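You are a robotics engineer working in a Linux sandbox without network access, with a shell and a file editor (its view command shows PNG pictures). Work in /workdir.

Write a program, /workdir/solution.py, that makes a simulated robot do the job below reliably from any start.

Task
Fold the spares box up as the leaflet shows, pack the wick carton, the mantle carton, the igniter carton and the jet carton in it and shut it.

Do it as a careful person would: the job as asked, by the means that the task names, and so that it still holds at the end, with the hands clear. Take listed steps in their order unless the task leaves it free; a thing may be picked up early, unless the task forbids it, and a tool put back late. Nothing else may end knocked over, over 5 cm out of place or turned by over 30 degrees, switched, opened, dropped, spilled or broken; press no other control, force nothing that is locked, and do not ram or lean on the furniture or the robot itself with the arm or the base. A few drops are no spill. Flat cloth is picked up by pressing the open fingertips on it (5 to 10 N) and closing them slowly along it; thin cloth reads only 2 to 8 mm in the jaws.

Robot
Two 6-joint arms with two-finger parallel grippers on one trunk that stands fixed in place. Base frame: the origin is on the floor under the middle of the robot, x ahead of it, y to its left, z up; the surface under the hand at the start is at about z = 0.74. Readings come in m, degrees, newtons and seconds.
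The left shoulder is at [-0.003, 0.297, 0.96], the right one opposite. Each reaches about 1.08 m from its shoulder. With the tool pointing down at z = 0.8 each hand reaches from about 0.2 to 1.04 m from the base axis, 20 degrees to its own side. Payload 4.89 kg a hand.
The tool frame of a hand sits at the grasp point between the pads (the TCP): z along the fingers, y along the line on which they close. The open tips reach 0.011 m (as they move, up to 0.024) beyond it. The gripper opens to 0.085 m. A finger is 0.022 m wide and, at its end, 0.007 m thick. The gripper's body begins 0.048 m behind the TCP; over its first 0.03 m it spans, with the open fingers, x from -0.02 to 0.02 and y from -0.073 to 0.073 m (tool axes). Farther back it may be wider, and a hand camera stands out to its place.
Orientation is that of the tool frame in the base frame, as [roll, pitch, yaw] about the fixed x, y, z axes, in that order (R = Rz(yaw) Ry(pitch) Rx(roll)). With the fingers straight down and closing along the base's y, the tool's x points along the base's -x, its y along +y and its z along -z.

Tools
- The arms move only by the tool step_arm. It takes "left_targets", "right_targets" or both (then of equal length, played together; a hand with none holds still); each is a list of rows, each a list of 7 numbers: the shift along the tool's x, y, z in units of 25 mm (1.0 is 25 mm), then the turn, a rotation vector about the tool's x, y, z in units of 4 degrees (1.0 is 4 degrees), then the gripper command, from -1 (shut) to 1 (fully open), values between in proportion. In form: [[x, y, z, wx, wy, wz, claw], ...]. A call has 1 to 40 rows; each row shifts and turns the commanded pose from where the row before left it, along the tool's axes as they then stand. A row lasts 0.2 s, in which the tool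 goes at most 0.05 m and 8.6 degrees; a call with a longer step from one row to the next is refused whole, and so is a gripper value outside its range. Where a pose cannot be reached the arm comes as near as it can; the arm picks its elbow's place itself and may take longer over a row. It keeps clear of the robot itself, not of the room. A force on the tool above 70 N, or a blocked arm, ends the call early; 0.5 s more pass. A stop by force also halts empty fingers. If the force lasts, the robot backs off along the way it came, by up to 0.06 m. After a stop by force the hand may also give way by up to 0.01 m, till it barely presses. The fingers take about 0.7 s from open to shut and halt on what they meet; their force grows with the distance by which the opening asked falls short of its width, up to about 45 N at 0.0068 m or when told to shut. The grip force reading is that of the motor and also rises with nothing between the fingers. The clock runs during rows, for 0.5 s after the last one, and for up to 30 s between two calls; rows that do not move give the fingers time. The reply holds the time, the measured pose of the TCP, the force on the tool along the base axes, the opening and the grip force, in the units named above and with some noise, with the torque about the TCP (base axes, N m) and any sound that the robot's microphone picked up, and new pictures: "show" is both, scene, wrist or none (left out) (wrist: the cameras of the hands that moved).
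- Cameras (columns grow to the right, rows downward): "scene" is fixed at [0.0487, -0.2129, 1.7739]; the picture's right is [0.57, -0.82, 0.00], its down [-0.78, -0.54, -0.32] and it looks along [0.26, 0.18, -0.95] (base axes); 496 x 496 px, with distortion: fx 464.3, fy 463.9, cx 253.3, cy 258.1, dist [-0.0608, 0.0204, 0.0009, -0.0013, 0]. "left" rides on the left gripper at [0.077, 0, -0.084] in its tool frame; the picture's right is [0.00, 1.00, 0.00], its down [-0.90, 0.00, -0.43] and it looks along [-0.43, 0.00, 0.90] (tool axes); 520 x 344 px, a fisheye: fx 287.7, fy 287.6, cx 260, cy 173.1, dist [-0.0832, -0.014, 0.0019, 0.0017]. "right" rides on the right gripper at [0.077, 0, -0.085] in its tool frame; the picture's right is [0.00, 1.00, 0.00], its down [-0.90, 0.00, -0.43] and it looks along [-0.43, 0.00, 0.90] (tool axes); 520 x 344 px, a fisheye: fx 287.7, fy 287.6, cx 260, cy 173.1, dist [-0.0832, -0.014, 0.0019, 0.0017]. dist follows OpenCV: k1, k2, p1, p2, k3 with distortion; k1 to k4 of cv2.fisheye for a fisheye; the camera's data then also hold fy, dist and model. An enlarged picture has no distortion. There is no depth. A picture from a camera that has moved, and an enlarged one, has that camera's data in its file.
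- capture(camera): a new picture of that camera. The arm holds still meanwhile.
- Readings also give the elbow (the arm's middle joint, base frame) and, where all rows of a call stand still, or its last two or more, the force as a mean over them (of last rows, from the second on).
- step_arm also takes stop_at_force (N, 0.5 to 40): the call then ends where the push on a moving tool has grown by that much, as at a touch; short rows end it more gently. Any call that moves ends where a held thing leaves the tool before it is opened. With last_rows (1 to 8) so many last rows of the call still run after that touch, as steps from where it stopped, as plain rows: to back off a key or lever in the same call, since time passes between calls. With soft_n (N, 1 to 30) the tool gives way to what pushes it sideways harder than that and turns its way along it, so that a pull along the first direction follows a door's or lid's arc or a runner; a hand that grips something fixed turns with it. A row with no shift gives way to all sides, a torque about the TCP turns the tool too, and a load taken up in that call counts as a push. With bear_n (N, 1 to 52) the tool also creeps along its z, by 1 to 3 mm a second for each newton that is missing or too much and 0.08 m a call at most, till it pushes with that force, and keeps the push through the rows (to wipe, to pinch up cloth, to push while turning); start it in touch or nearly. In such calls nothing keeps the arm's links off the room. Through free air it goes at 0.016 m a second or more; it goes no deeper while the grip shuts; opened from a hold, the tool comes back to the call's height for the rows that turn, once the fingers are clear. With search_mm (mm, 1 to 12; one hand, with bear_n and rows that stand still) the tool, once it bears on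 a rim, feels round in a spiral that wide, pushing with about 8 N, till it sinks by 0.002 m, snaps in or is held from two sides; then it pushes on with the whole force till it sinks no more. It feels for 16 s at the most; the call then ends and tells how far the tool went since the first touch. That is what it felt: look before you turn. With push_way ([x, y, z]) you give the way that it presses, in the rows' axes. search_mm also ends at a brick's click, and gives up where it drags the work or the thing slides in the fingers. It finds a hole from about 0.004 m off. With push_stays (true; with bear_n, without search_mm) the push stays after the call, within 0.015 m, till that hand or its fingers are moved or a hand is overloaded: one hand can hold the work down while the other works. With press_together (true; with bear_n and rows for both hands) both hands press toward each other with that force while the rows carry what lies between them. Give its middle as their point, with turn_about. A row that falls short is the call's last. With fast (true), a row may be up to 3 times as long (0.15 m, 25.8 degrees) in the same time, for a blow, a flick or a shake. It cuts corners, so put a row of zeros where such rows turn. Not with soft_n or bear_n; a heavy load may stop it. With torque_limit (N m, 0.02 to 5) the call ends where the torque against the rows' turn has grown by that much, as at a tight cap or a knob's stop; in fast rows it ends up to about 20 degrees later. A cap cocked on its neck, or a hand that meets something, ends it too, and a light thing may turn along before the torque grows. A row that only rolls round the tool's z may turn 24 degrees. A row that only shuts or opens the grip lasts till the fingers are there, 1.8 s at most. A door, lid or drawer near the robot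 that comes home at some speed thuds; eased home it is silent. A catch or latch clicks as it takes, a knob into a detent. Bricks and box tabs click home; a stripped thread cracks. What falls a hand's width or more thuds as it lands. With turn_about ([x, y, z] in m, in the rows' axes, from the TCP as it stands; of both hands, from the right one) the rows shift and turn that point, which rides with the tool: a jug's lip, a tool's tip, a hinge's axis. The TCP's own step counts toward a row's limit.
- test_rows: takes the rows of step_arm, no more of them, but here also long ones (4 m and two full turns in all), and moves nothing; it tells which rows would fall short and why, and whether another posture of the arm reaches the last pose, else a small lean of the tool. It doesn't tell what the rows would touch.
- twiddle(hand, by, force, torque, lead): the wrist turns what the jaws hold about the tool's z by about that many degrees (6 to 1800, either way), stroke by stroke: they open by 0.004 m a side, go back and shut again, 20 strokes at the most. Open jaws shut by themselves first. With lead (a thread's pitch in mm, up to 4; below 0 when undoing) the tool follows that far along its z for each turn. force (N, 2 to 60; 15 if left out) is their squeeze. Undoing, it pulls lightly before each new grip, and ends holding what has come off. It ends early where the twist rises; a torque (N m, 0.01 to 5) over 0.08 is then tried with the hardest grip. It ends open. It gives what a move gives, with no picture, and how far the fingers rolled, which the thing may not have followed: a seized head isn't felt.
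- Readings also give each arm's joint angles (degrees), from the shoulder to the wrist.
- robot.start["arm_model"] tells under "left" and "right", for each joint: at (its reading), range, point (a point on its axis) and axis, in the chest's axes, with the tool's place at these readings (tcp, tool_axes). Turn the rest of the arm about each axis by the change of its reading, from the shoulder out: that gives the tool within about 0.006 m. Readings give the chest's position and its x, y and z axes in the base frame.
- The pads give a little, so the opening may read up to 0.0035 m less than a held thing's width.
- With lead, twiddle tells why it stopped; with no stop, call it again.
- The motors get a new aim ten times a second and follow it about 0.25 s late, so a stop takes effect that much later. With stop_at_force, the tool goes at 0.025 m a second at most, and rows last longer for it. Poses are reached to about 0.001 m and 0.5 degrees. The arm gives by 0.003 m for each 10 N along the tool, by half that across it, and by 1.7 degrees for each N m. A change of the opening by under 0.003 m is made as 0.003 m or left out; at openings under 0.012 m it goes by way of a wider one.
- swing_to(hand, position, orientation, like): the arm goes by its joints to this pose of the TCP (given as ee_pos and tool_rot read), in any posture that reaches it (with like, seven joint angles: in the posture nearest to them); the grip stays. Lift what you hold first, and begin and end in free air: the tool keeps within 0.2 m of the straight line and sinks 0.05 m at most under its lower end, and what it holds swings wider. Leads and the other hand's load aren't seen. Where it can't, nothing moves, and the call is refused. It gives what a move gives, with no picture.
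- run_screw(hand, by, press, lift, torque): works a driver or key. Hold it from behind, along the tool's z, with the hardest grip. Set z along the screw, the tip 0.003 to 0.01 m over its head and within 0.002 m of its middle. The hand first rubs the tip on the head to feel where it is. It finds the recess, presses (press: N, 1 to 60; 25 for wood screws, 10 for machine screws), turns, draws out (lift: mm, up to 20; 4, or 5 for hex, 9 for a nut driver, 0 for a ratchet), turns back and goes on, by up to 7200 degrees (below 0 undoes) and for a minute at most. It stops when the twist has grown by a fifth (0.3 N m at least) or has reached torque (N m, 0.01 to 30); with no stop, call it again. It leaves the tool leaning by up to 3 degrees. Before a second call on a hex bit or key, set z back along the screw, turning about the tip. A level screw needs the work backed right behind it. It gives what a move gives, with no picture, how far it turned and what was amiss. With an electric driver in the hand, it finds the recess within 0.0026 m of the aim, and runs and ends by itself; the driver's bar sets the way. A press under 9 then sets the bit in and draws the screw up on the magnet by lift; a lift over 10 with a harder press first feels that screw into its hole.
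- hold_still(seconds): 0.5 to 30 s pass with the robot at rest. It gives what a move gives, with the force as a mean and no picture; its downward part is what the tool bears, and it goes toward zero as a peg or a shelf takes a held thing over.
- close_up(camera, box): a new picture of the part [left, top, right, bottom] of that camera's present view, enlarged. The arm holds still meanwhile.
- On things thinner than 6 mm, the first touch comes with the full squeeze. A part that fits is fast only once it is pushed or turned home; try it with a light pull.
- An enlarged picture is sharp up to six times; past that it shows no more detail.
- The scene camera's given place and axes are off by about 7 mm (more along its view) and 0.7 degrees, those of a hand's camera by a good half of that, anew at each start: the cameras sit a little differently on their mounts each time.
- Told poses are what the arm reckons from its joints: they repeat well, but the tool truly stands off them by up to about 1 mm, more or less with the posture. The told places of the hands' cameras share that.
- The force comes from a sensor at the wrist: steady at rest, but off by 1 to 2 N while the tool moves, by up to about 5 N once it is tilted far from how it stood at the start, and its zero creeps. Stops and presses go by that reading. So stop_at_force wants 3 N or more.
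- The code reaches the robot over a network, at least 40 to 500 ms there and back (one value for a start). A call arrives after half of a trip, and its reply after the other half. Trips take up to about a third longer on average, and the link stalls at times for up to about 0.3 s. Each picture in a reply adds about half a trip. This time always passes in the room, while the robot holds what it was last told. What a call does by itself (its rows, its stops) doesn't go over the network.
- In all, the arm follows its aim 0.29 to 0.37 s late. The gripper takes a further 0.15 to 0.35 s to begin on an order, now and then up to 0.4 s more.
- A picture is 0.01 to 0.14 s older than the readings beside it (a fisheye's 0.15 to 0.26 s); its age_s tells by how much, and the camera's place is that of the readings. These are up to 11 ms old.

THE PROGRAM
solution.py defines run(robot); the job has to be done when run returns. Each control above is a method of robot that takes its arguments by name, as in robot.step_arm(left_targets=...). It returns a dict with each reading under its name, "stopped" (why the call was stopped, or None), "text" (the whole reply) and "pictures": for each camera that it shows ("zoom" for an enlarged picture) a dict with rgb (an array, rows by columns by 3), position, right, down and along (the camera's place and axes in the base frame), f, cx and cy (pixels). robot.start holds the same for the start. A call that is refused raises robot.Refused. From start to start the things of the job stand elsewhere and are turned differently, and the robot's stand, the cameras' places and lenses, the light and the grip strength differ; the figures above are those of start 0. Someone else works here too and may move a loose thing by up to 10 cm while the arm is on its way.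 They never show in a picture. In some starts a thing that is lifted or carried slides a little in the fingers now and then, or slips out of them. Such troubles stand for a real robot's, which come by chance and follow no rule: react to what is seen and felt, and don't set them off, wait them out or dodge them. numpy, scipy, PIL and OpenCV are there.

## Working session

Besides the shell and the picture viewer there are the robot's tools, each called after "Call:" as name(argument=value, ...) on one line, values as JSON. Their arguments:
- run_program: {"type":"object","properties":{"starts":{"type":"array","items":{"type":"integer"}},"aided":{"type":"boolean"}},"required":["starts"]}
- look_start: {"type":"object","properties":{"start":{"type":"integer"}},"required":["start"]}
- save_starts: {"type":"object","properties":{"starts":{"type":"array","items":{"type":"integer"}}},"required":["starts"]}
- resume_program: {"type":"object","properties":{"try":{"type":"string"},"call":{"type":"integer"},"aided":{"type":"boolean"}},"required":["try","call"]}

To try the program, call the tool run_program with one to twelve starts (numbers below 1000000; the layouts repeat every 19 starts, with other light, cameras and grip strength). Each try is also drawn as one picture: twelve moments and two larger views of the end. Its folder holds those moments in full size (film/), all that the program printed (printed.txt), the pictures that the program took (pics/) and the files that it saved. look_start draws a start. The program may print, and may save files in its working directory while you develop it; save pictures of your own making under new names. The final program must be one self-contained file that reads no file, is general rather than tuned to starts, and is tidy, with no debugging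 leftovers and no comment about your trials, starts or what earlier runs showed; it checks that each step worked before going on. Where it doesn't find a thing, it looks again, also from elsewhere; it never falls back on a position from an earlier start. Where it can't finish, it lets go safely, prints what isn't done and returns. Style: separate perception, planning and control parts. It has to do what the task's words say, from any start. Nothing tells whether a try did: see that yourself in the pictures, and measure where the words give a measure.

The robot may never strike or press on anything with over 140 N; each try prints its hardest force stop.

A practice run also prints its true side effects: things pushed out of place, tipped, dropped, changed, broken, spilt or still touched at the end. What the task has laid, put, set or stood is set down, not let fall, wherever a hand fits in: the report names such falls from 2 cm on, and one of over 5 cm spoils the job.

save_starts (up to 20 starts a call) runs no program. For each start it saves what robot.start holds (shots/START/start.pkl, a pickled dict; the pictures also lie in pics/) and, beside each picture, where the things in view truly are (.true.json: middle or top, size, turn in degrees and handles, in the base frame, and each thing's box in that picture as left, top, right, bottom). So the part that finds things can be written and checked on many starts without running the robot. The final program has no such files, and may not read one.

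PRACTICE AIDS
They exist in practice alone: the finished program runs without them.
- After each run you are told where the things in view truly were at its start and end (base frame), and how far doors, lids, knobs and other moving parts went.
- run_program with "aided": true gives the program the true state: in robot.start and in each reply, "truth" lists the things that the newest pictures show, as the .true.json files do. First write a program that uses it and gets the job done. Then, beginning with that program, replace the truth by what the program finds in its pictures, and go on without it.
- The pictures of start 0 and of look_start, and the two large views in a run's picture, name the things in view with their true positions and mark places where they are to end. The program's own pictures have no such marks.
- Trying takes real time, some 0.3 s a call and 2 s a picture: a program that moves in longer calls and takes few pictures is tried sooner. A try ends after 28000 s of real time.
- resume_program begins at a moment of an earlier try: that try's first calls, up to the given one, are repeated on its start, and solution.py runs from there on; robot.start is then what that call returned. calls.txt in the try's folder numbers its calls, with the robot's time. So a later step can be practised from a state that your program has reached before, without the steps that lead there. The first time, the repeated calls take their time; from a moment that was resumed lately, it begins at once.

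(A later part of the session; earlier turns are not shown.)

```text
truly, at the end (base frame, m): spares box middle [0.439, 0.177, 0.741], turned 2.0 degrees; wick carton middle [0.438, 0.245, 0.751], turned 2.0 degrees; spares box inside top [0.439, 0.179, 0.743], turned 2.0 degrees; mantle carton middle [0.437, 0.189, 0.751], turned 2.0 degrees; igniter carton middle [0.477, 0.13, 0.751], turned 2.0 degrees; spares box right back ear middle [0.504, 0.273, 0.762], turned to 89.8 degrees (shut 90.0, open 0.0); spares box back wall middle [0.435, 0.274, 0.762], turned to 90.4 degrees (shut 90.0, open 0.0); spares board middle [0.474, -0.179, 0.745], turned 1.0 degrees; spares box lid middle [0.439, 0.182, 0.778], turned to 91.8 degrees (shut 90.0, open 0.0); spares box right lid wing middle [0.527, 0.183, 0.763], turned to 87.2 degrees (shut 90.0, open 0.0); spares box right side middle [0.531, 0.181, 0.762], turned to 89.2 degrees (shut 90.0, open 0.0)
truly, parts that move: spares box right side turns from 90 (shut) to 0 (open) degrees: 0 at the start, 0 to 158.6 on the way, 89.2 at the end; spares box right back ear turns from 90 (shut) to 0 (open) degrees: 0 at the start, -72.2 to 139.4 on the way, 89.8 at the end; spares box right front ear turns from 90 (shut) to 0 (open) degrees: 0 at the start, -72.3 to 139 on the way, 89.5 at the end; spares box right lid wing turns from 90 (shut) to 0 (open) degrees: 0 at the start, 0 to 99.1 on the way, 87.2 at the end; spares box back wall turns from 90 (shut) to 0 (open) degrees: -0 at the start, -0.2 to 90.4 on the way, 90.4 at the end; spares box front wall turns from 90 (shut) to 0 (open) degrees: -0 at the start, -0 to 90.9 on the way, 89.3 at the end; spares box wall top turns from 90 (shut) to 0 (open) degrees: 0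 at the start, 0 to 97.9 on the way, 90.6 at the end; spares box lid turns from 90 (shut) to 0 (open) degrees: 0 at the start, -1.8 to 91.8 on the way, 91.8 at the end
Trouble with 'pack the igniter carton': the igniter carton was not caught between the fingers
The box is folded, packed and shut.

start 31: the program ran to its end; ended at 955 s after 321 calls; force stops 0; side effects: none; picture: runs/049_start31/film.png
truly, at the start (base frame, m): spares box middle [0.405, 0.067, 0.741], turned -21.0 degrees; wick carton middle [0.319, -0.229, 0.759], turned 87.0 degrees; spares box inside top [0.406, 0.068, 0.743], turned -21.0 degrees; mantle carton middle [0.386, -0.232, 0.759], turned 87.0 degrees; igniter carton middle [0.458, -0.235, 0.759], turned 87.0 degrees; jet carton middle [0.526, -0.238, 0.759], turned 87.0 degrees; spares box leaflet middle [0.766, -0.108, 0.873], turned -77.0 degrees; spares box right back ear middle [0.55, 0.136, 0.741], turned to 0.0 degrees (shut 90.0, open 0.0); spares box right side middle [0.51, 0.027, 0.741], turned to 0.0 degrees (shut 90.0, open 0.0); spares box right lid wing middle [0.583, 0.247, 0.741], turned to 0.0 degrees (shut 90.0, open 0.0); spares box right front ear middle [0.468, -0.084, 0.741], turned to 0.0 degrees (shut 90.0, open 0.0); spares box back wall middle [0.446, 0.176, 0.741], turned to -0.0 degrees (shut 90.0, open 0.0); spares box lid middle [0.485, 0.281, 0.741], turned to 0.0 degrees (shut 90.0, open 0.0); spares box front wall middle [0.364, -0.043, 0.741], turned to -0.0 degrees (shut 90.0, open 0.0); spares box wall top middle [0.356, -0.065, 0.741], turned to 0.0 degrees (shut 90.0, open 0.0); spares box inner wall middle [0.348, -0.087, 0.741], turned to 0.0 degrees (shut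 90.0, open 0.0)
truly, at the end (base frame, m): spares box middle [0.388, 0.082, 0.741], turned -10.0 degrees; spares box inside top [0.388, 0.083, 0.743], turned -10.0 degrees; jet carton middle [0.337, 0.043, 0.751], turned -10.0 degrees; spares board middle [0.424, -0.234, 0.745], turned 87.0 degrees
truly, parts that move: spares box right back ear turns from 90 (shut) to 0 (open) degrees: 0 at the start, -74.3 to 141 on the way, 90 at the end; spares box right side turns from 90 (shut) to 0 (open) degrees: 0 at the start, 0 to 159.2 on the way, 89.2 at the end; spares box right lid wing turns from 90 (shut) to 0 (open) degrees: 0 at the start, 0 to 99.8 on the way, 87.2 at the end; spares box right front ear turns from 90 (shut) to 0 (open) degrees: 0 at the start, -74.4 to 139.6 on the way, 89.5 at the end; spares box back wall turns from 90 (shut) to 0 (open) degrees: -0 at the start, -0 to 90.5 on the way, 90.5 at the end; spares box lid turns from 90 (shut) to 0 (open) degrees: 0 at the start, -1.7 to 91.7 on the way, 91.7 at the end; spares box front wall turns from 90 (shut) to 0 (open) degrees: -0 at the start, -0 to 90.9 on the way, 89.3 at the end; spares box wall top turns from 90 (shut) to 0 (open) degrees: 0 at the start, 0 to 97.6 on the way, 91.8 at the end
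Trouble with 'pack the igniter carton': stopped in row 15 (right hand): the held thing left the tool; the commanded pose is now the measured one
The box is folded, packed and shut.

start 32: the program ran to its end; ended at 959 s after 339 calls; force stops 0; side effects: none; picture: runs/049_start32/film.png
truly, at the start (base frame, m): spares box middle [0.358, 0.11, 0.741], turned -11.0 degrees; wick carton middle [0.439, -0.381, 0.759], turned 179.0 degrees; spares box inside top [0.358, 0.112, 0.743], turned -11.0 degrees; mantle carton middle [0.44, -0.314, 0.759], turned 179.0 degrees; igniter carton middle [0.442, -0.242, 0.759], turned 179.0 degrees; jet carton middle [0.443, -0.174, 0.759], turned 179.0 degrees; spares box right side middle [0.468, 0.089, 0.741], turned to 0.0 degrees (shut 90.0, open 0.0); spares box right back ear middle [0.489, 0.204, 0.741], turned to 0.0 degrees (shut 90.0, open 0.0); spares box leaflet middle [0.696, -0.12, 0.873], turned -99.0 degrees; spares board middle [0.441, -0.276, 0.745], turned 179.0 degrees; spares box right front ear middle [0.446, -0.027, 0.741], turned to 0.0 degrees (shut 90.0, open 0.0); spares box back wall middle [0.38, 0.225, 0.741], turned to -0.0 degrees (shut 90.0, open 0.0); spares box right lid wing middle [0.502, 0.319, 0.741], turned to 0.0 degrees (shut 90.0, open 0.0); spares box front wall middle [0.337, -0.005, 0.741], turned to -0.0 degrees (shut 90.0, open 0.0); spares box wall top middle [0.332, -0.028, 0.741], turned to 0.0 degrees (shut 90.0, open 0.0); spares box lid middle [0.4, 0.335, 0.741], turned to 0.0 degrees (shut 90.0, open 0.0)
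truly, at the end (base frame, m): spares box middle [0.414, 0.113, 0.741], turned -1.0 degrees; wick carton middle [0.417, 0.181, 0.751], turned 179.0 degrees; spares box inside top [0.414, 0.114, 0.743], turned -1.0 degrees; spares board middle [0.441, -0.276, 0.745], turned 179.0 degrees; spares box right back ear middle [0.485, 0.204, 0.762], turned to 89.9 degrees (shut 90.0, open 0.0); spares box back wall middle [0.416, 0.209, 0.762], turned to 90.5 degrees (shut 90.0, open 0.0); spares box leaflet middle [0.696, -0.12, 0.873], turned -99.0 degrees
truly, parts that move: spares box right side turns from 90 (shut) to 0 (open) degrees: 0 at the start, 0 to 159.2 on the way, 89.2 at the end; spares box right back ear turns from 90 (shut) to 0 (open) degrees: 0 at the start, -74.1 to 140.2 on the way, 89.9 at the end; spares box right front ear turns from 90 (shut) to 0 (open) degrees: 0 at the start, -74.1 to 142.5 on the way, 89.5 at the end; spares box back wall turns from 90 (shut) to 0 (open) degrees: -0 at the start, -0.4 to 90.5 on the way, 90.5 at the end; spares box right lid wing turns from 90 (shut) to 0 (open) degrees: 0 at the start, 0 to 94.1 on the way, 87.2 at the end; spares box front wall turns from 90 (shut) to 0 (open) degrees: -0 at the start, -0 to 90.9 on the way, 89.3 at the end; spares box wall top turns from 90 (shut) to 0 (open) degrees: 0 at the start, 0 to 97.5 on the way, 91.7 at the end; spares box lid turns from 90 (shut) to 0 (open) degrees: 0 at the start, -1.6 to 91.7 on the way, 91.7 at the end
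The box is folded, packed and shut.

start 33: the program ran to its end; ended at 1106 s after 363 calls; force stops 0; side effects: none; picture: runs/049_start33/film.png
truly, at the start (base frame, m): spares box middle [0.369, 0.282, 0.741], turned -47.0 degrees; wick carton middle [0.349, 0.009, 0.759], turned -1.0 degrees; spares box inside top [0.371, 0.283, 0.743], turned -47.0 degrees; mantle carton middle [0.348, -0.058, 0.759], turned -1.0 degrees; igniter carton middle [0.346, -0.13, 0.759], turned -1.0 degrees; jet carton middle [0.344, -0.198, 0.759], turned -1.0 degrees; spares box leaflet middle [0.656, 0.017, 0.873], turned -90.0 degrees; spares box right lid wing middle [0.609, 0.364, 0.741], turned to 0.0 degrees (shut 90.0, open 0.0); spares board middle [0.347, -0.096, 0.745], turned -1.0 degrees; spares box lid flap middle [0.616, 0.51, 0.741], turned to 0.0 degrees (shut 90.0, open 0.0); spares box lid middle [0.537, 0.437, 0.741], turned to 0.0 degrees (shut 90.0, open 0.0); spares box right back ear middle [0.531, 0.279, 0.741], turned to 0.0 degrees (shut 90.0, open 0.0); spares box back wall middle [0.455, 0.361, 0.741], turned to -0.0 degrees (shut 90.0, open 0.0); spares box left lid wing middle [0.47, 0.514, 0.741], turned to 0.0 degrees (shut 90.0, open 0.0); spares box right front ear middle [0.358, 0.119, 0.741], turned to 0.0 degrees (shut 90.0, open 0.0); spares box right side middle [0.446, 0.199, 0.741], turned to 0.0 degrees (shut 90.0, open 0.0)
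truly, at the end (base frame, m): spares box middle [0.399, 0.227, 0.741], turned 7.0 degrees; wick carton middle [0.39, 0.294, 0.751], turned 8.0 degrees; spares box inside top [0.399, 0.228, 0.743], turned 7.0 degrees; mantle carton middle [0.399, 0.237, 0.751], turned 7.0 degrees; igniter carton middle [0.443, 0.184, 0.751], turned 7.0 degrees; jet carton middle [0.365, 0.174, 0.751], turned 7.0 degrees; spares box right back ear middle [0.456, 0.328, 0.762], turned to 90.0 degrees (shut 90.0, open 0.0); spares box back wall middle [0.387, 0.322, 0.762], turned to 90.6 degrees (shut 90.0, open 0.0); spares box right lid wing middle [0.486, 0.24, 0.763], turned to 87.2 degrees (shut 90.0, open 0.0); spares box right side middle [0.49, 0.238, 0.762], turned to 89.2 degrees (shut 90.0, open 0.0); spares box left back ear middle [0.32, 0.31, 0.762], turned to 90.0 degrees (shut 90.0, open 0.0); spares box lid middle [0.399, 0.231, 0.778], turned to 91.7 degrees (shut 90.0, open 0.0)
truly, parts that move: spares box right lid wing turns from 90 (shut) to 0 (open) degrees: 0 at the start, 0 to 99.9 on the way, 87.2 at the end; spares box lid flap turns from 90 (shut) to 0 (open) degrees: 0 at the start, 0 to 172 on the way, 100.8 at the end; spares box lid turns from 90 (shut) to 0 (open) degrees: 0 at the start, -1.7 to 91.7 on the way, 91.7 at the end; spares box right back ear turns from 90 (shut) to 0 (open) degrees: 0 at the start, -74.8 to 139 on the way, 90 at the end; spares box back wall turns from 90 (shut) to 0 (open) degrees: -0 at the start, -0.2 to 90.6 on the way, 90.6 at the end; spares box left lid wing turns from 90 (shut) to 0 (open) degrees: 0 at the start, 0 to 95.9 on the way, 87.2 at the end; spares box right front ear turns from 90 (shut) to 0 (open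) degrees: 0 at the start, -74.9 to 143.5 on the way, 89.5 at the end; spares box right side turns from 90 (shut) to 0 (open) degrees: 0 at the start, 0 to 159.4 on the way, 89.2 at the end
The box is folded, packed and shut.

start 35: the program ran to its end; ended at 1090 s after 348 calls; force stops 0; side effects: none; picture: runs/049_start35/film.png
truly, at the start (base frame, m): spares box middle [0.365, 0.196, 0.741], turned 5.0 degrees; wick carton middle [0.484, -0.039, 0.759], turned 10.0 degrees; spares box inside top [0.365, 0.197, 0.743], turned 5.0 degrees; mantle carton middle [0.495, -0.105, 0.759], turned 10.0 degrees; igniter carton middle [0.508, -0.176, 0.759], turned 10.0 degrees; jet carton middle [0.519, -0.243, 0.759], turned 10.0 degrees; spares box leaflet middle [0.745, -0.017, 0.873], turned -86.0 degrees; spares board middle [0.502, -0.142, 0.745], turned 10.0 degrees; spares box right side middle [0.477, 0.205, 0.741], turned to 0.0 degrees (shut 90.0, open 0.0); spares box right front ear middle [0.487, 0.087, 0.741], turned to 0.0 degrees (shut 90.0, open 0.0); spares box right back ear middle [0.467, 0.321, 0.741], turned to 0.0 degrees (shut 90.0, open 0.0); spares box front wall middle [0.375, 0.079, 0.741], turned to -0.0 degrees (shut 90.0, open 0.0); spares box wall top middle [0.377, 0.055, 0.741], turned to 0.0 degrees (shut 90.0, open 0.0); spares box inner wall middle [0.379, 0.032, 0.741], turned to 0.0 degrees (shut 90.0, open 0.0); spares box right lid wing middle [0.448, 0.435, 0.741], turned to 0.0 degrees (shut 90.0, open 0.0); spares box back wall middle [0.356, 0.312, 0.741], turned to -0.0 degrees (shut 90.0, open 0.0)
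truly, at the end (base frame, m): spares box middle [0.47, 0.202, 0.741], turned 8.0 degrees; spares box inside top [0.47, 0.204, 0.743], turned 8.0 degrees; jet carton middle [0.435, 0.151, 0.751], turned 9.0 degrees; spares box right back ear middle [0.524, 0.305, 0.762], turned to 89.9 degrees (shut 90.0, open 0.0); spares box back wall middle [0.456, 0.298, 0.762], turned to 90.5 degrees (shut 90.0, open 0.0); spares box left back ear middle [0.388, 0.285, 0.762], turned to 89.9 degrees (shut 90.0, open 0.0); spares box lid middle [0.469, 0.207, 0.778], turned to 91.7 degrees (shut 90.0, open 0.0); spares box right lid wing middle [0.556, 0.217, 0.763], turned to 87.2 degrees (shut 90.0, open 0.0); spares box right side middle [0.561, 0.216, 0.762], turned to 89.2 degrees (shut 90.0, open 0.0); spares board middle [0.502, -0.142, 0.745], turned 10.0 degrees; spares box left lid wing middle [0.383, 0.192, 0.763], turned to 87.2 degrees (shut 90.0, open 0.0)
truly, parts that move: spares box right side turns from 90 (shut) to 0 (open) degrees: 0 at the start, 0 to 159.4 on the way, 89.2 at the end; spares box right front ear turns from 90 (shut) to 0 (open) degrees: 0 at the start, -75 to 141 on the way, 89.5 at the end; spares box right back ear turns from 90 (shut) to 0 (open) degrees: 0 at the start, -75 to 140.5 on the way, 89.9 at the end; spares box front wall turns from 90 (shut) to 0 (open) degrees: -0 at the start, -0 to 90.9 on the way, 89.3 at the end; spares box wall top turns from 90 (shut) to 0 (open) degrees: 0 at the start, 0 to 97.6 on the way, 91.7 at the end; spares box inner wall turns from 90 (shut) to 0 (open) degrees: 0 at the start, 0 to 108.4 on the way, 87.3 at the end; spares box right lid wing turns from 90 (shut) to 0 (open) degrees: 0 at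 the start, 0 to 97.9 on the way, 87.2 at the end; spares box back wall turns from 90 (shut) to 0 (open) degrees: -0 at the start, -0.9 to 90.5 on the way, 90.5 at the end
The box is folded, packed and shut.

start 37: the program ran to its end; ended at 950 s after 357 calls; force stops 0; side effects: none; picture: runs/049_start37/film.png
truly, at the start (base frame, m): spares box middle [0.532, 0.25, 0.741], turned -17.0 degrees; wick carton middle [0.498, -0.282, 0.759], turned 171.0 degrees; spares box inside top [0.533, 0.252, 0.743], turned -17.0 degrees; mantle carton middle [0.508, -0.215, 0.759], turned 171.0 degrees; igniter carton middle [0.519, -0.144, 0.759], turned 171.0 degrees; jet carton middle [0.529, -0.077, 0.759], turned 171.0 degrees; spares board middle [0.514, -0.178, 0.745], turned 171.0 degrees; spares box left side middle [0.426, 0.284, 0.741], turned to 0.0 degrees (shut 90.0, open 0.0); spares box front wall middle [0.498, 0.138, 0.741], turned to -0.0 degrees (shut 90.0, open 0.0); spares box wall top middle [0.491, 0.116, 0.741], turned to 0.0 degrees (shut 90.0, open 0.0); spares box right side middle [0.639, 0.217, 0.741], turned to 0.0 degrees (shut 90.0, open 0.0); spares box left front ear middle [0.391, 0.17, 0.741], turned to 0.0 degrees (shut 90.0, open 0.0); spares box back wall middle [0.567, 0.362, 0.741], turned to -0.0 degrees (shut 90.0, open 0.0); spares box leaflet middle [0.804, -0.04, 0.873], turned -93.0 degrees; spares box inner wall middle [0.484, 0.094, 0.741], turned to 0.0 degrees (shut 90.0, open 0.0); spares box right front ear middle [0.604, 0.104, 0.741], turned to 0.0 degrees (shut 90.0, open 0.0)
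truly, at the end (base frame, m): spares box middle [0.507, 0.16, 0.741], turned 8.0 degrees; wick carton middle [0.5, 0.227, 0.751], turned -173.0 degrees; spares box inside top [0.507, 0.162, 0.743], turned 8.0 degrees; mantle carton middle [0.507, 0.169, 0.751], turned -172.0 degrees; spares box back wall middle [0.495, 0.256, 0.762], turned to 90.6 degrees (shut 90.0, open 0.0); spares board middle [0.514, -0.178, 0.745], turned 171.0 degrees; spares box lid middle [0.507, 0.165, 0.778], turned to 91.7 degrees (shut 90.0, open 0.0); spares box right lid wing middle [0.594, 0.174, 0.763], turned to 87.2 degrees (shut 90.0, open 0.0)
truly, parts that move: spares box left side turns from 90 (shut) to 0 (open) degrees: 0 at the start, 0 to 159 on the way, 89.2 at the end; spares box front wall turns from 90 (shut) to 0 (open) degrees: -0 at the start, -0 to 91.1 on the way, 89.3 at the end; spares box wall top turns from 90 (shut) to 0 (open) degrees: 0 at the start, 0 to 97.7 on the way, 90.3 at the end; spares box right side turns from 90 (shut) to 0 (open) degrees: 0 at the start, 0 to 158.5 on the way, 89.2 at the end; spares box left front ear turns from 90 (shut) to 0 (open) degrees: 0 at the start, -73.5 to 140.8 on the way, 89.5 at the end; spares box back wall turns from 90 (shut) to 0 (open) degrees: -0 at the start, -0.6 to 90.6 on the way, 90.6 at the end; spares box inner wall turns from 90 (shut) to 0 (open) degrees: 0 at the start, 0 to 108.7 on the way, 88.7 at the end; spares box right front ear turns from 90 (shut) to 0 (open) degrees: 0 at the start, -72.1 to 139.2 on the way, 89.5 at the end
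Trouble with 'pack the igniter carton': the igniter carton was not caught between the fingers
The box is folded, packed and shut.

start 38: the program ran to its end; ended at 967 s after 341 calls; force stops 0; side effects: none; picture: runs/049_start38/film.png
truly, at the start (base frame, m): spares box middle [0.351, 0.099, 0.741], turned 11.0 degrees; wick carton middle [0.452, -0.342, 0.759], turned -138.0 degrees; spares box inside top [0.35, 0.101, 0.743], turned 11.0 degrees; mantle carton middle [0.407, -0.293, 0.759], turned -138.0 degrees; igniter carton middle [0.359, -0.24, 0.759], turned -138.0 degrees; jet carton middle [0.313, -0.19, 0.759], turned -138.0 degrees; spares box right side middle [0.461, 0.12, 0.741], turned to 0.0 degrees (shut 90.0, open 0.0); spares box right front ear middle [0.483, 0.004, 0.741], turned to 0.0 degrees (shut 90.0, open 0.0); spares box leaflet middle [0.688, -0.096, 0.873], turned -79.0 degrees; spares box right back ear middle [0.439, 0.234, 0.741], turned to 0.0 degrees (shut 90.0, open 0.0); spares box front wall middle [0.372, -0.016, 0.741], turned to -0.0 degrees (shut 90.0, open 0.0); spares box wall top middle [0.377, -0.039, 0.741], turned to 0.0 degrees (shut 90.0, open 0.0); spares box back wall middle [0.329, 0.214, 0.741], turned to -0.0 degrees (shut 90.0, open 0.0); spares box inner wall middle [0.381, -0.062, 0.741], turned to 0.0 degrees (shut 90.0, open 0.0); spares box right lid wing middle [0.408, 0.346, 0.741], turned to 0.0 degrees (shut 90.0, open 0.0); spares box left side middle [0.241, 0.078, 0.741], turned to 0.0 degrees (shut 90.0, open 0.0)
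truly, at the end (base frame, m): spares box middle [0.405, 0.137, 0.741], turned -5.0 degrees; wick carton middle [0.411, 0.204, 0.751], turned 176.0 degrees; spares box inside top [0.405, 0.139, 0.743], turned -5.0 degrees; mantle carton middle [0.406, 0.148, 0.751], turned 175.0 degrees; jet carton middle [0.36, 0.095, 0.751], turned 175.0 degrees; spares board middle [0.382, -0.265, 0.745], turned -138.0 degrees; spares box back wall middle [0.413, 0.233, 0.762], turned to 90.4 degrees (shut 90.0, open 0.0); spares box left back ear middle [0.344, 0.236, 0.762], turned to 89.8 degrees (shut 90.0, open 0.0)
truly, parts that move: spares box right side turns from 90 (shut) to 0 (open) degrees: 0 at the start, 0 to 159.2 on the way, 89.2 at the end; spares box right front ear turns from 90 (shut) to 0 (open) degrees: 0 at the start, -74.1 to 144.8 on the way, 89.5 at the end; spares box right back ear turns from 90 (shut) to 0 (open) degrees: 0 at the start, -74.1 to 142.7 on the way, 89.8 at the end; spares box front wall turns from 90 (shut) to 0 (open) degrees: -0 at the start, -0 to 90.7 on the way, 89.3 at the end; spares box wall top turns from 90 (shut) to 0 (open) degrees: 0 at the start, 0 to 97.8 on the way, 91.7 at the end; spares box back wall turns from 90 (shut) to 0 (open) degrees: -0 at the start, -0.1 to 90.4 on the way, 90.4 at the end; spares box inner wall turns from 90 (shut) to 0 (open) degrees: 0 at the start, 0 to 108.6 on the way, 87.3 at the end; spares box right lid wing turns from 90 (shut) to 0 (open) degrees: 0 at the start, 0 to 98.8 on the way, 87.2 at the end
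The box is folded, packed and shut.

start 39: the program ran to its end; ended at 935 s after 324 calls; force stops 0; side effects: none; picture: runs/049_start39/film.png
truly, at the start (base frame, m): spares box middle [0.446, 0.158, 0.741], turned 5.0 degrees; wick carton middle [0.553, -0.18, 0.759], turned -86.0 degrees; spares box inside top [0.446, 0.16, 0.743], turned 5.0 degrees; mantle carton middle [0.486, -0.184, 0.759], turned -86.0 degrees; igniter carton middle [0.414, -0.189, 0.759], turned -86.0 degrees; jet carton middle [0.346, -0.194, 0.759], turned -86.0 degrees; spares box right side middle [0.558, 0.167, 0.741], turned to 0.0 degrees (shut 90.0, open 0.0); spares box right back ear middle [0.548, 0.283, 0.741], turned to 0.0 degrees (shut 90.0, open 0.0); spares box right front ear middle [0.567, 0.049, 0.741], turned to 0.0 degrees (shut 90.0, open 0.0); spares box leaflet middle [0.748, -0.038, 0.873], turned -87.0 degrees; spares box back wall middle [0.437, 0.275, 0.741], turned to -0.0 degrees (shut 90.0, open 0.0); spares box front wall middle [0.455, 0.042, 0.741], turned to -0.0 degrees (shut 90.0, open 0.0); spares box right lid wing middle [0.53, 0.397, 0.741], turned to 0.0 degrees (shut 90.0, open 0.0); spares box wall top middle [0.457, 0.018, 0.741], turned to 0.0 degrees (shut 90.0, open 0.0); spares box inner wall middle [0.459, -0.005, 0.741], turned to 0.0 degrees (shut 90.0, open 0.0); spares box lid middle [0.428, 0.386, 0.741], turned to 0.0 degrees (shut 90.0, open 0.0)
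truly, at the end (base frame, m): spares box middle [0.454, 0.162, 0.741], turned 4.0 degrees; spares box inside top [0.454, 0.164, 0.743], turned 4.0 degrees; jet carton middle [0.414, 0.113, 0.751], turned 4.0 degrees; spares box right back ear middle [0.517, 0.26, 0.762], turned to 89.9 degrees (shut 90.0, open 0.0); spares box back wall middle [0.448, 0.258, 0.762], turned to 90.5 degrees (shut 90.0, open 0.0); spares board middle [0.448, -0.187, 0.745], turned -86.0 degrees; spares box left back ear middle [0.38, 0.25, 0.762], turned to 89.9 degrees (shut 90.0, open 0.0); spares box lid middle [0.454, 0.167, 0.778], turned to 91.8 degrees (shut 90.0, open 0.0); spares box right lid wing middle [0.542, 0.17, 0.763], turned to 87.2 degrees (shut 90.0, open 0.0); spares box right side middle [0.546, 0.168, 0.762], turned to 89.2 degrees (shut 90.0, open 0.0)
truly, parts that move: spares box right side turns from 90 (shut) to 0 (open) degrees: 0 at the start, 0 to 158.6 on the way, 89.2 at the end; spares box right back ear turns from 90 (shut) to 0 (open) degrees: 0 at the start, -72.3 to 139.5 on the way, 89.9 at the end; spares box right front ear turns from 90 (shut) to 0 (open) degrees: 0 at the start, -72.3 to 139.7 on the way, 89.5 at the end; spares box back wall turns from 90 (shut) to 0 (open) degrees: -0 at the start, -0.6 to 90.5 on the way, 90.5 at the end; spares box front wall turns from 90 (shut) to 0 (open) degrees: -0 at the start, -0 to 90.9 on the way, 89.3 at the end; spares box right lid wing turns from 90 (shut) to 0 (open) degrees: 0 at the start, 0 to 96.9 on the way, 87.2 at the end; spares box wall top turns from 90 (shut) to 0 (open) degrees: 0 at the start, 0 to 97.2 on the way, 90.7 at the end; spares box inner wall turns from 90 (shut)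 to 0 (open) degrees: 0 at the start, 0 to 110.2 on the way, 88.3 at the end
The box is folded, packed and shut.

start 44: the program ran to its end; ended at 976 s after 352 calls; force stops 0; side effects: none; picture: runs/049_start44/film.png
truly, at the start (base frame, m): spares box middle [0.357, 0.179, 0.741], turned 14.0 degrees; wick carton middle [0.278, -0.15, 0.759], turned 74.0 degrees; spares box inside top [0.356, 0.181, 0.743], turned 14.0 degrees; mantle carton middle [0.342, -0.168, 0.759], turned 74.0 degrees; igniter carton middle [0.412, -0.187, 0.759], turned 74.0 degrees; jet carton middle [0.477, -0.205, 0.759], turned 75.0 degrees; spares box leaflet middle [0.681, 0.022, 0.873], turned -85.0 degrees; spares box right front ear middle [0.494, 0.092, 0.741], turned to 0.0 degrees (shut 90.0, open 0.0); spares box right side middle [0.465, 0.207, 0.741], turned to 0.0 degrees (shut 90.0, open 0.0); spares box right back ear middle [0.436, 0.32, 0.741], turned to 0.0 degrees (shut 90.0, open 0.0); spares box front wall middle [0.386, 0.066, 0.741], turned to -0.0 degrees (shut 90.0, open 0.0); spares box wall top middle [0.391, 0.043, 0.741], turned to 0.0 degrees (shut 90.0, open 0.0); spares box inner wall middle [0.397, 0.021, 0.741], turned to 0.0 degrees (shut 90.0, open 0.0); spares board middle [0.379, -0.178, 0.745], turned 74.0 degrees; spares box back wall middle [0.328, 0.293, 0.741], turned to -0.0 degrees (shut 90.0, open 0.0); spares box right lid wing middle [0.398, 0.429, 0.741], turned to 0.0 degrees (shut 90.0, open 0.0)
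truly, at the end (base frame, m): spares box middle [0.415, 0.184, 0.741], turned 0.0 degrees; wick carton middle [0.418, 0.252, 0.751], turned 1.0 degrees; spares box inside top [0.415, 0.186, 0.743], turned 0.0 degrees; spares box right back ear middle [0.483, 0.278, 0.762], turned to 89.9 degrees (shut 90.0, open 0.0); spares box back wall middle [0.414, 0.281, 0.762], turned to 90.6 degrees (shut 90.0, open 0.0); spares board middle [0.379, -0.178, 0.745], turned 74.0 degrees; spares box left back ear middle [0.346, 0.277, 0.762], turned to 89.9 degrees (shut 90.0, open 0.0); spares box right lid wing middle [0.502, 0.187, 0.763], turned to 87.2 degrees (shut 90.0, open 0.0); spares box lid middle [0.415, 0.189, 0.778], turned to 91.7 degrees (shut 90.0, open 0.0); spares box right side middle [0.506, 0.185, 0.762], turned to 89.2 degrees (shut 90.0, open 0.0)
truly, parts that move: spares box right front ear turns from 90 (shut) to 0 (open) degrees: 0 at the start, -74.6 to 142.3 on the way, 89.5 at the end; spares box right side turns from 90 (shut) to 0 (open) degrees: 0 at the start, 0 to 159.3 on the way, 89.2 at the end; spares box right back ear turns from 90 (shut) to 0 (open) degrees: 0 at the start, -74.5 to 136.8 on the way, 89.9 at the end; spares box front wall turns from 90 (shut) to 0 (open) degrees: -0 at the start, -0 to 91.1 on the way, 89.3 at the end; spares box wall top turns from 90 (shut) to 0 (open) degrees: 0 at the start, 0 to 97.3 on the way, 88.2 at the end; spares box inner wall turns from 90 (shut) to 0 (open) degrees: 0 at the start, 0 to 109.3 on the way, 90.8 at the end; spares box back wall turns from 90 (shut) to 0 (open) degrees: -0 at the start, -0.3 to 90.6 on the way, 90.6 at the end; spares box right lid wing turns from 90 (shut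) to 0 (open) degrees: 0 at the start, 0 to 101.6 on the way, 87.2 at the end
Trouble with 'pack the jet carton': the jet carton was not caught between the fingers
The box is folded, packed and shut.
```

```bash
cd /workdir; ls runs | tail -20; md5sum solution.py backup/solution_049.py; wc -l solution.py; ls runs/049_start29 runs/049_start29/film
```

```text
048_start15
048_start17
048_start19
048_start21
048_start24
048_start26
048_start28
048_start6
049_start22
049_start23
049_start27
049_start29
049_start31
049_start32
049_start33
049_start35
049_start37
049_start38
049_start39
049_start44
69198391a1d35a441067c48aa049135c  solution.py
69198391a1d35a441067c48aa049135c  backup/solution_049.py
2106 solution.py
runs/049_start29:
calls.txt
film
film.png
pics
printed.txt
solution.py

runs/049_start29/film:
00_0s.png
01_47s.png
02_82s.png
03_126s.png
04_178s.png
05_249s.png
06_313s.png
07_449s.png
08_558s.png
09_779s.png
10_914s.png
11_1063s.png
```

View /workdir/runs/049_start29/film.png

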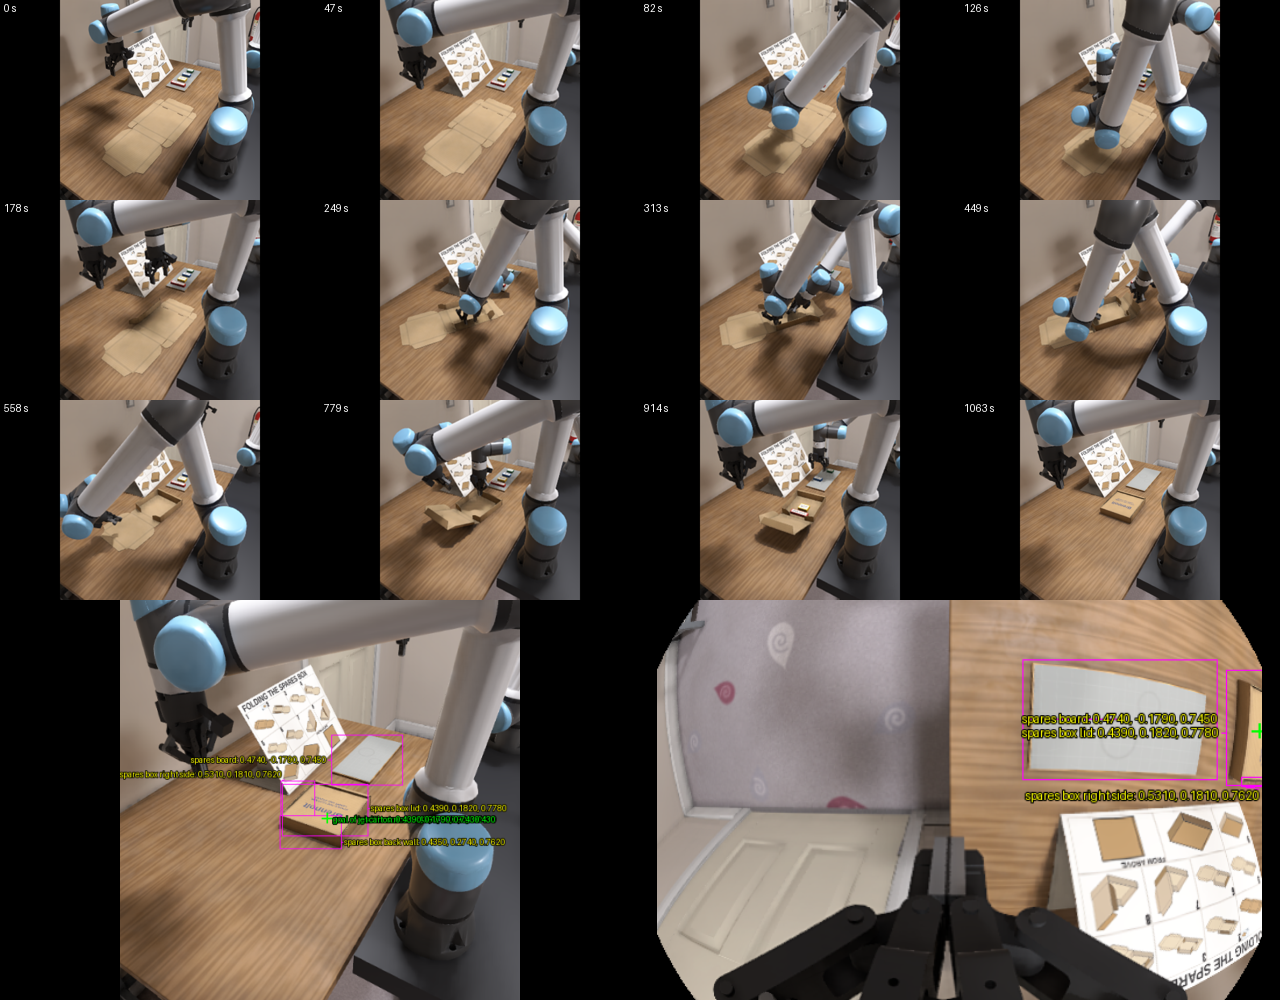

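```bash
cd /workdir; for s in 29 31 37 38 44; do echo "== $s"; cat runs/049_start$s/printed.txt; ls runs/049_start$s/pics | grep png | wc -l; done; ls runs/049_start29/pics | grep png | tail -30
```

```text
== 29
Trouble with 'pack the igniter carton': the igniter carton was not caught between the fingers
The box is folded, packed and shut.
64
== 31
Trouble with 'pack the igniter carton': stopped in row 15 (right hand): the held thing left the tool; the commanded pose is now the measured one
The box is folded, packed and shut.
56
== 37
Trouble with 'pack the igniter carton': the igniter carton was not caught between the fingers
The box is folded, packed and shut.
61
== 38
The box is folded, packed and shut.
57
== 44
Trouble with 'pack the jet carton': the jet carton was not caught between the fingers
The box is folded, packed and shut.
62
277_left.png
279_left.png
293_left.png
295_left.png
297_left.png
310_right.png
312_right.png
320_right.png
323_right.png
325_right.png
333_right.png
335_right.png
337_right.png
339_right.png
348_right.png
350_right.png
352_right.png
354_right.png
360_right.png
362_right.png
365_right.png
373_right.png
375_right.png
377_right.png
379_right.png
388_right.png
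390_right.png
392_right.png
416_right.png
418_right.png
```

```bash
cd /workdir; sed -n '1,2000p' runs/049_start29/calls.txt | awk 'NR>=380' | cut -c1-140 | head -60; ls runs/049_start29/pics | head -20
```

```text
000_left.json
000_left.png
000_right.json
000_right.png
000_scene.json
000_scene.png
008_right.json
008_right.png
010_right.json
010_right.png
014_left.json
014_left.png
017_left.json
017_left.png
019_left.json
019_left.png
022_left.json
022_left.png
024_left.json
024_left.png
```

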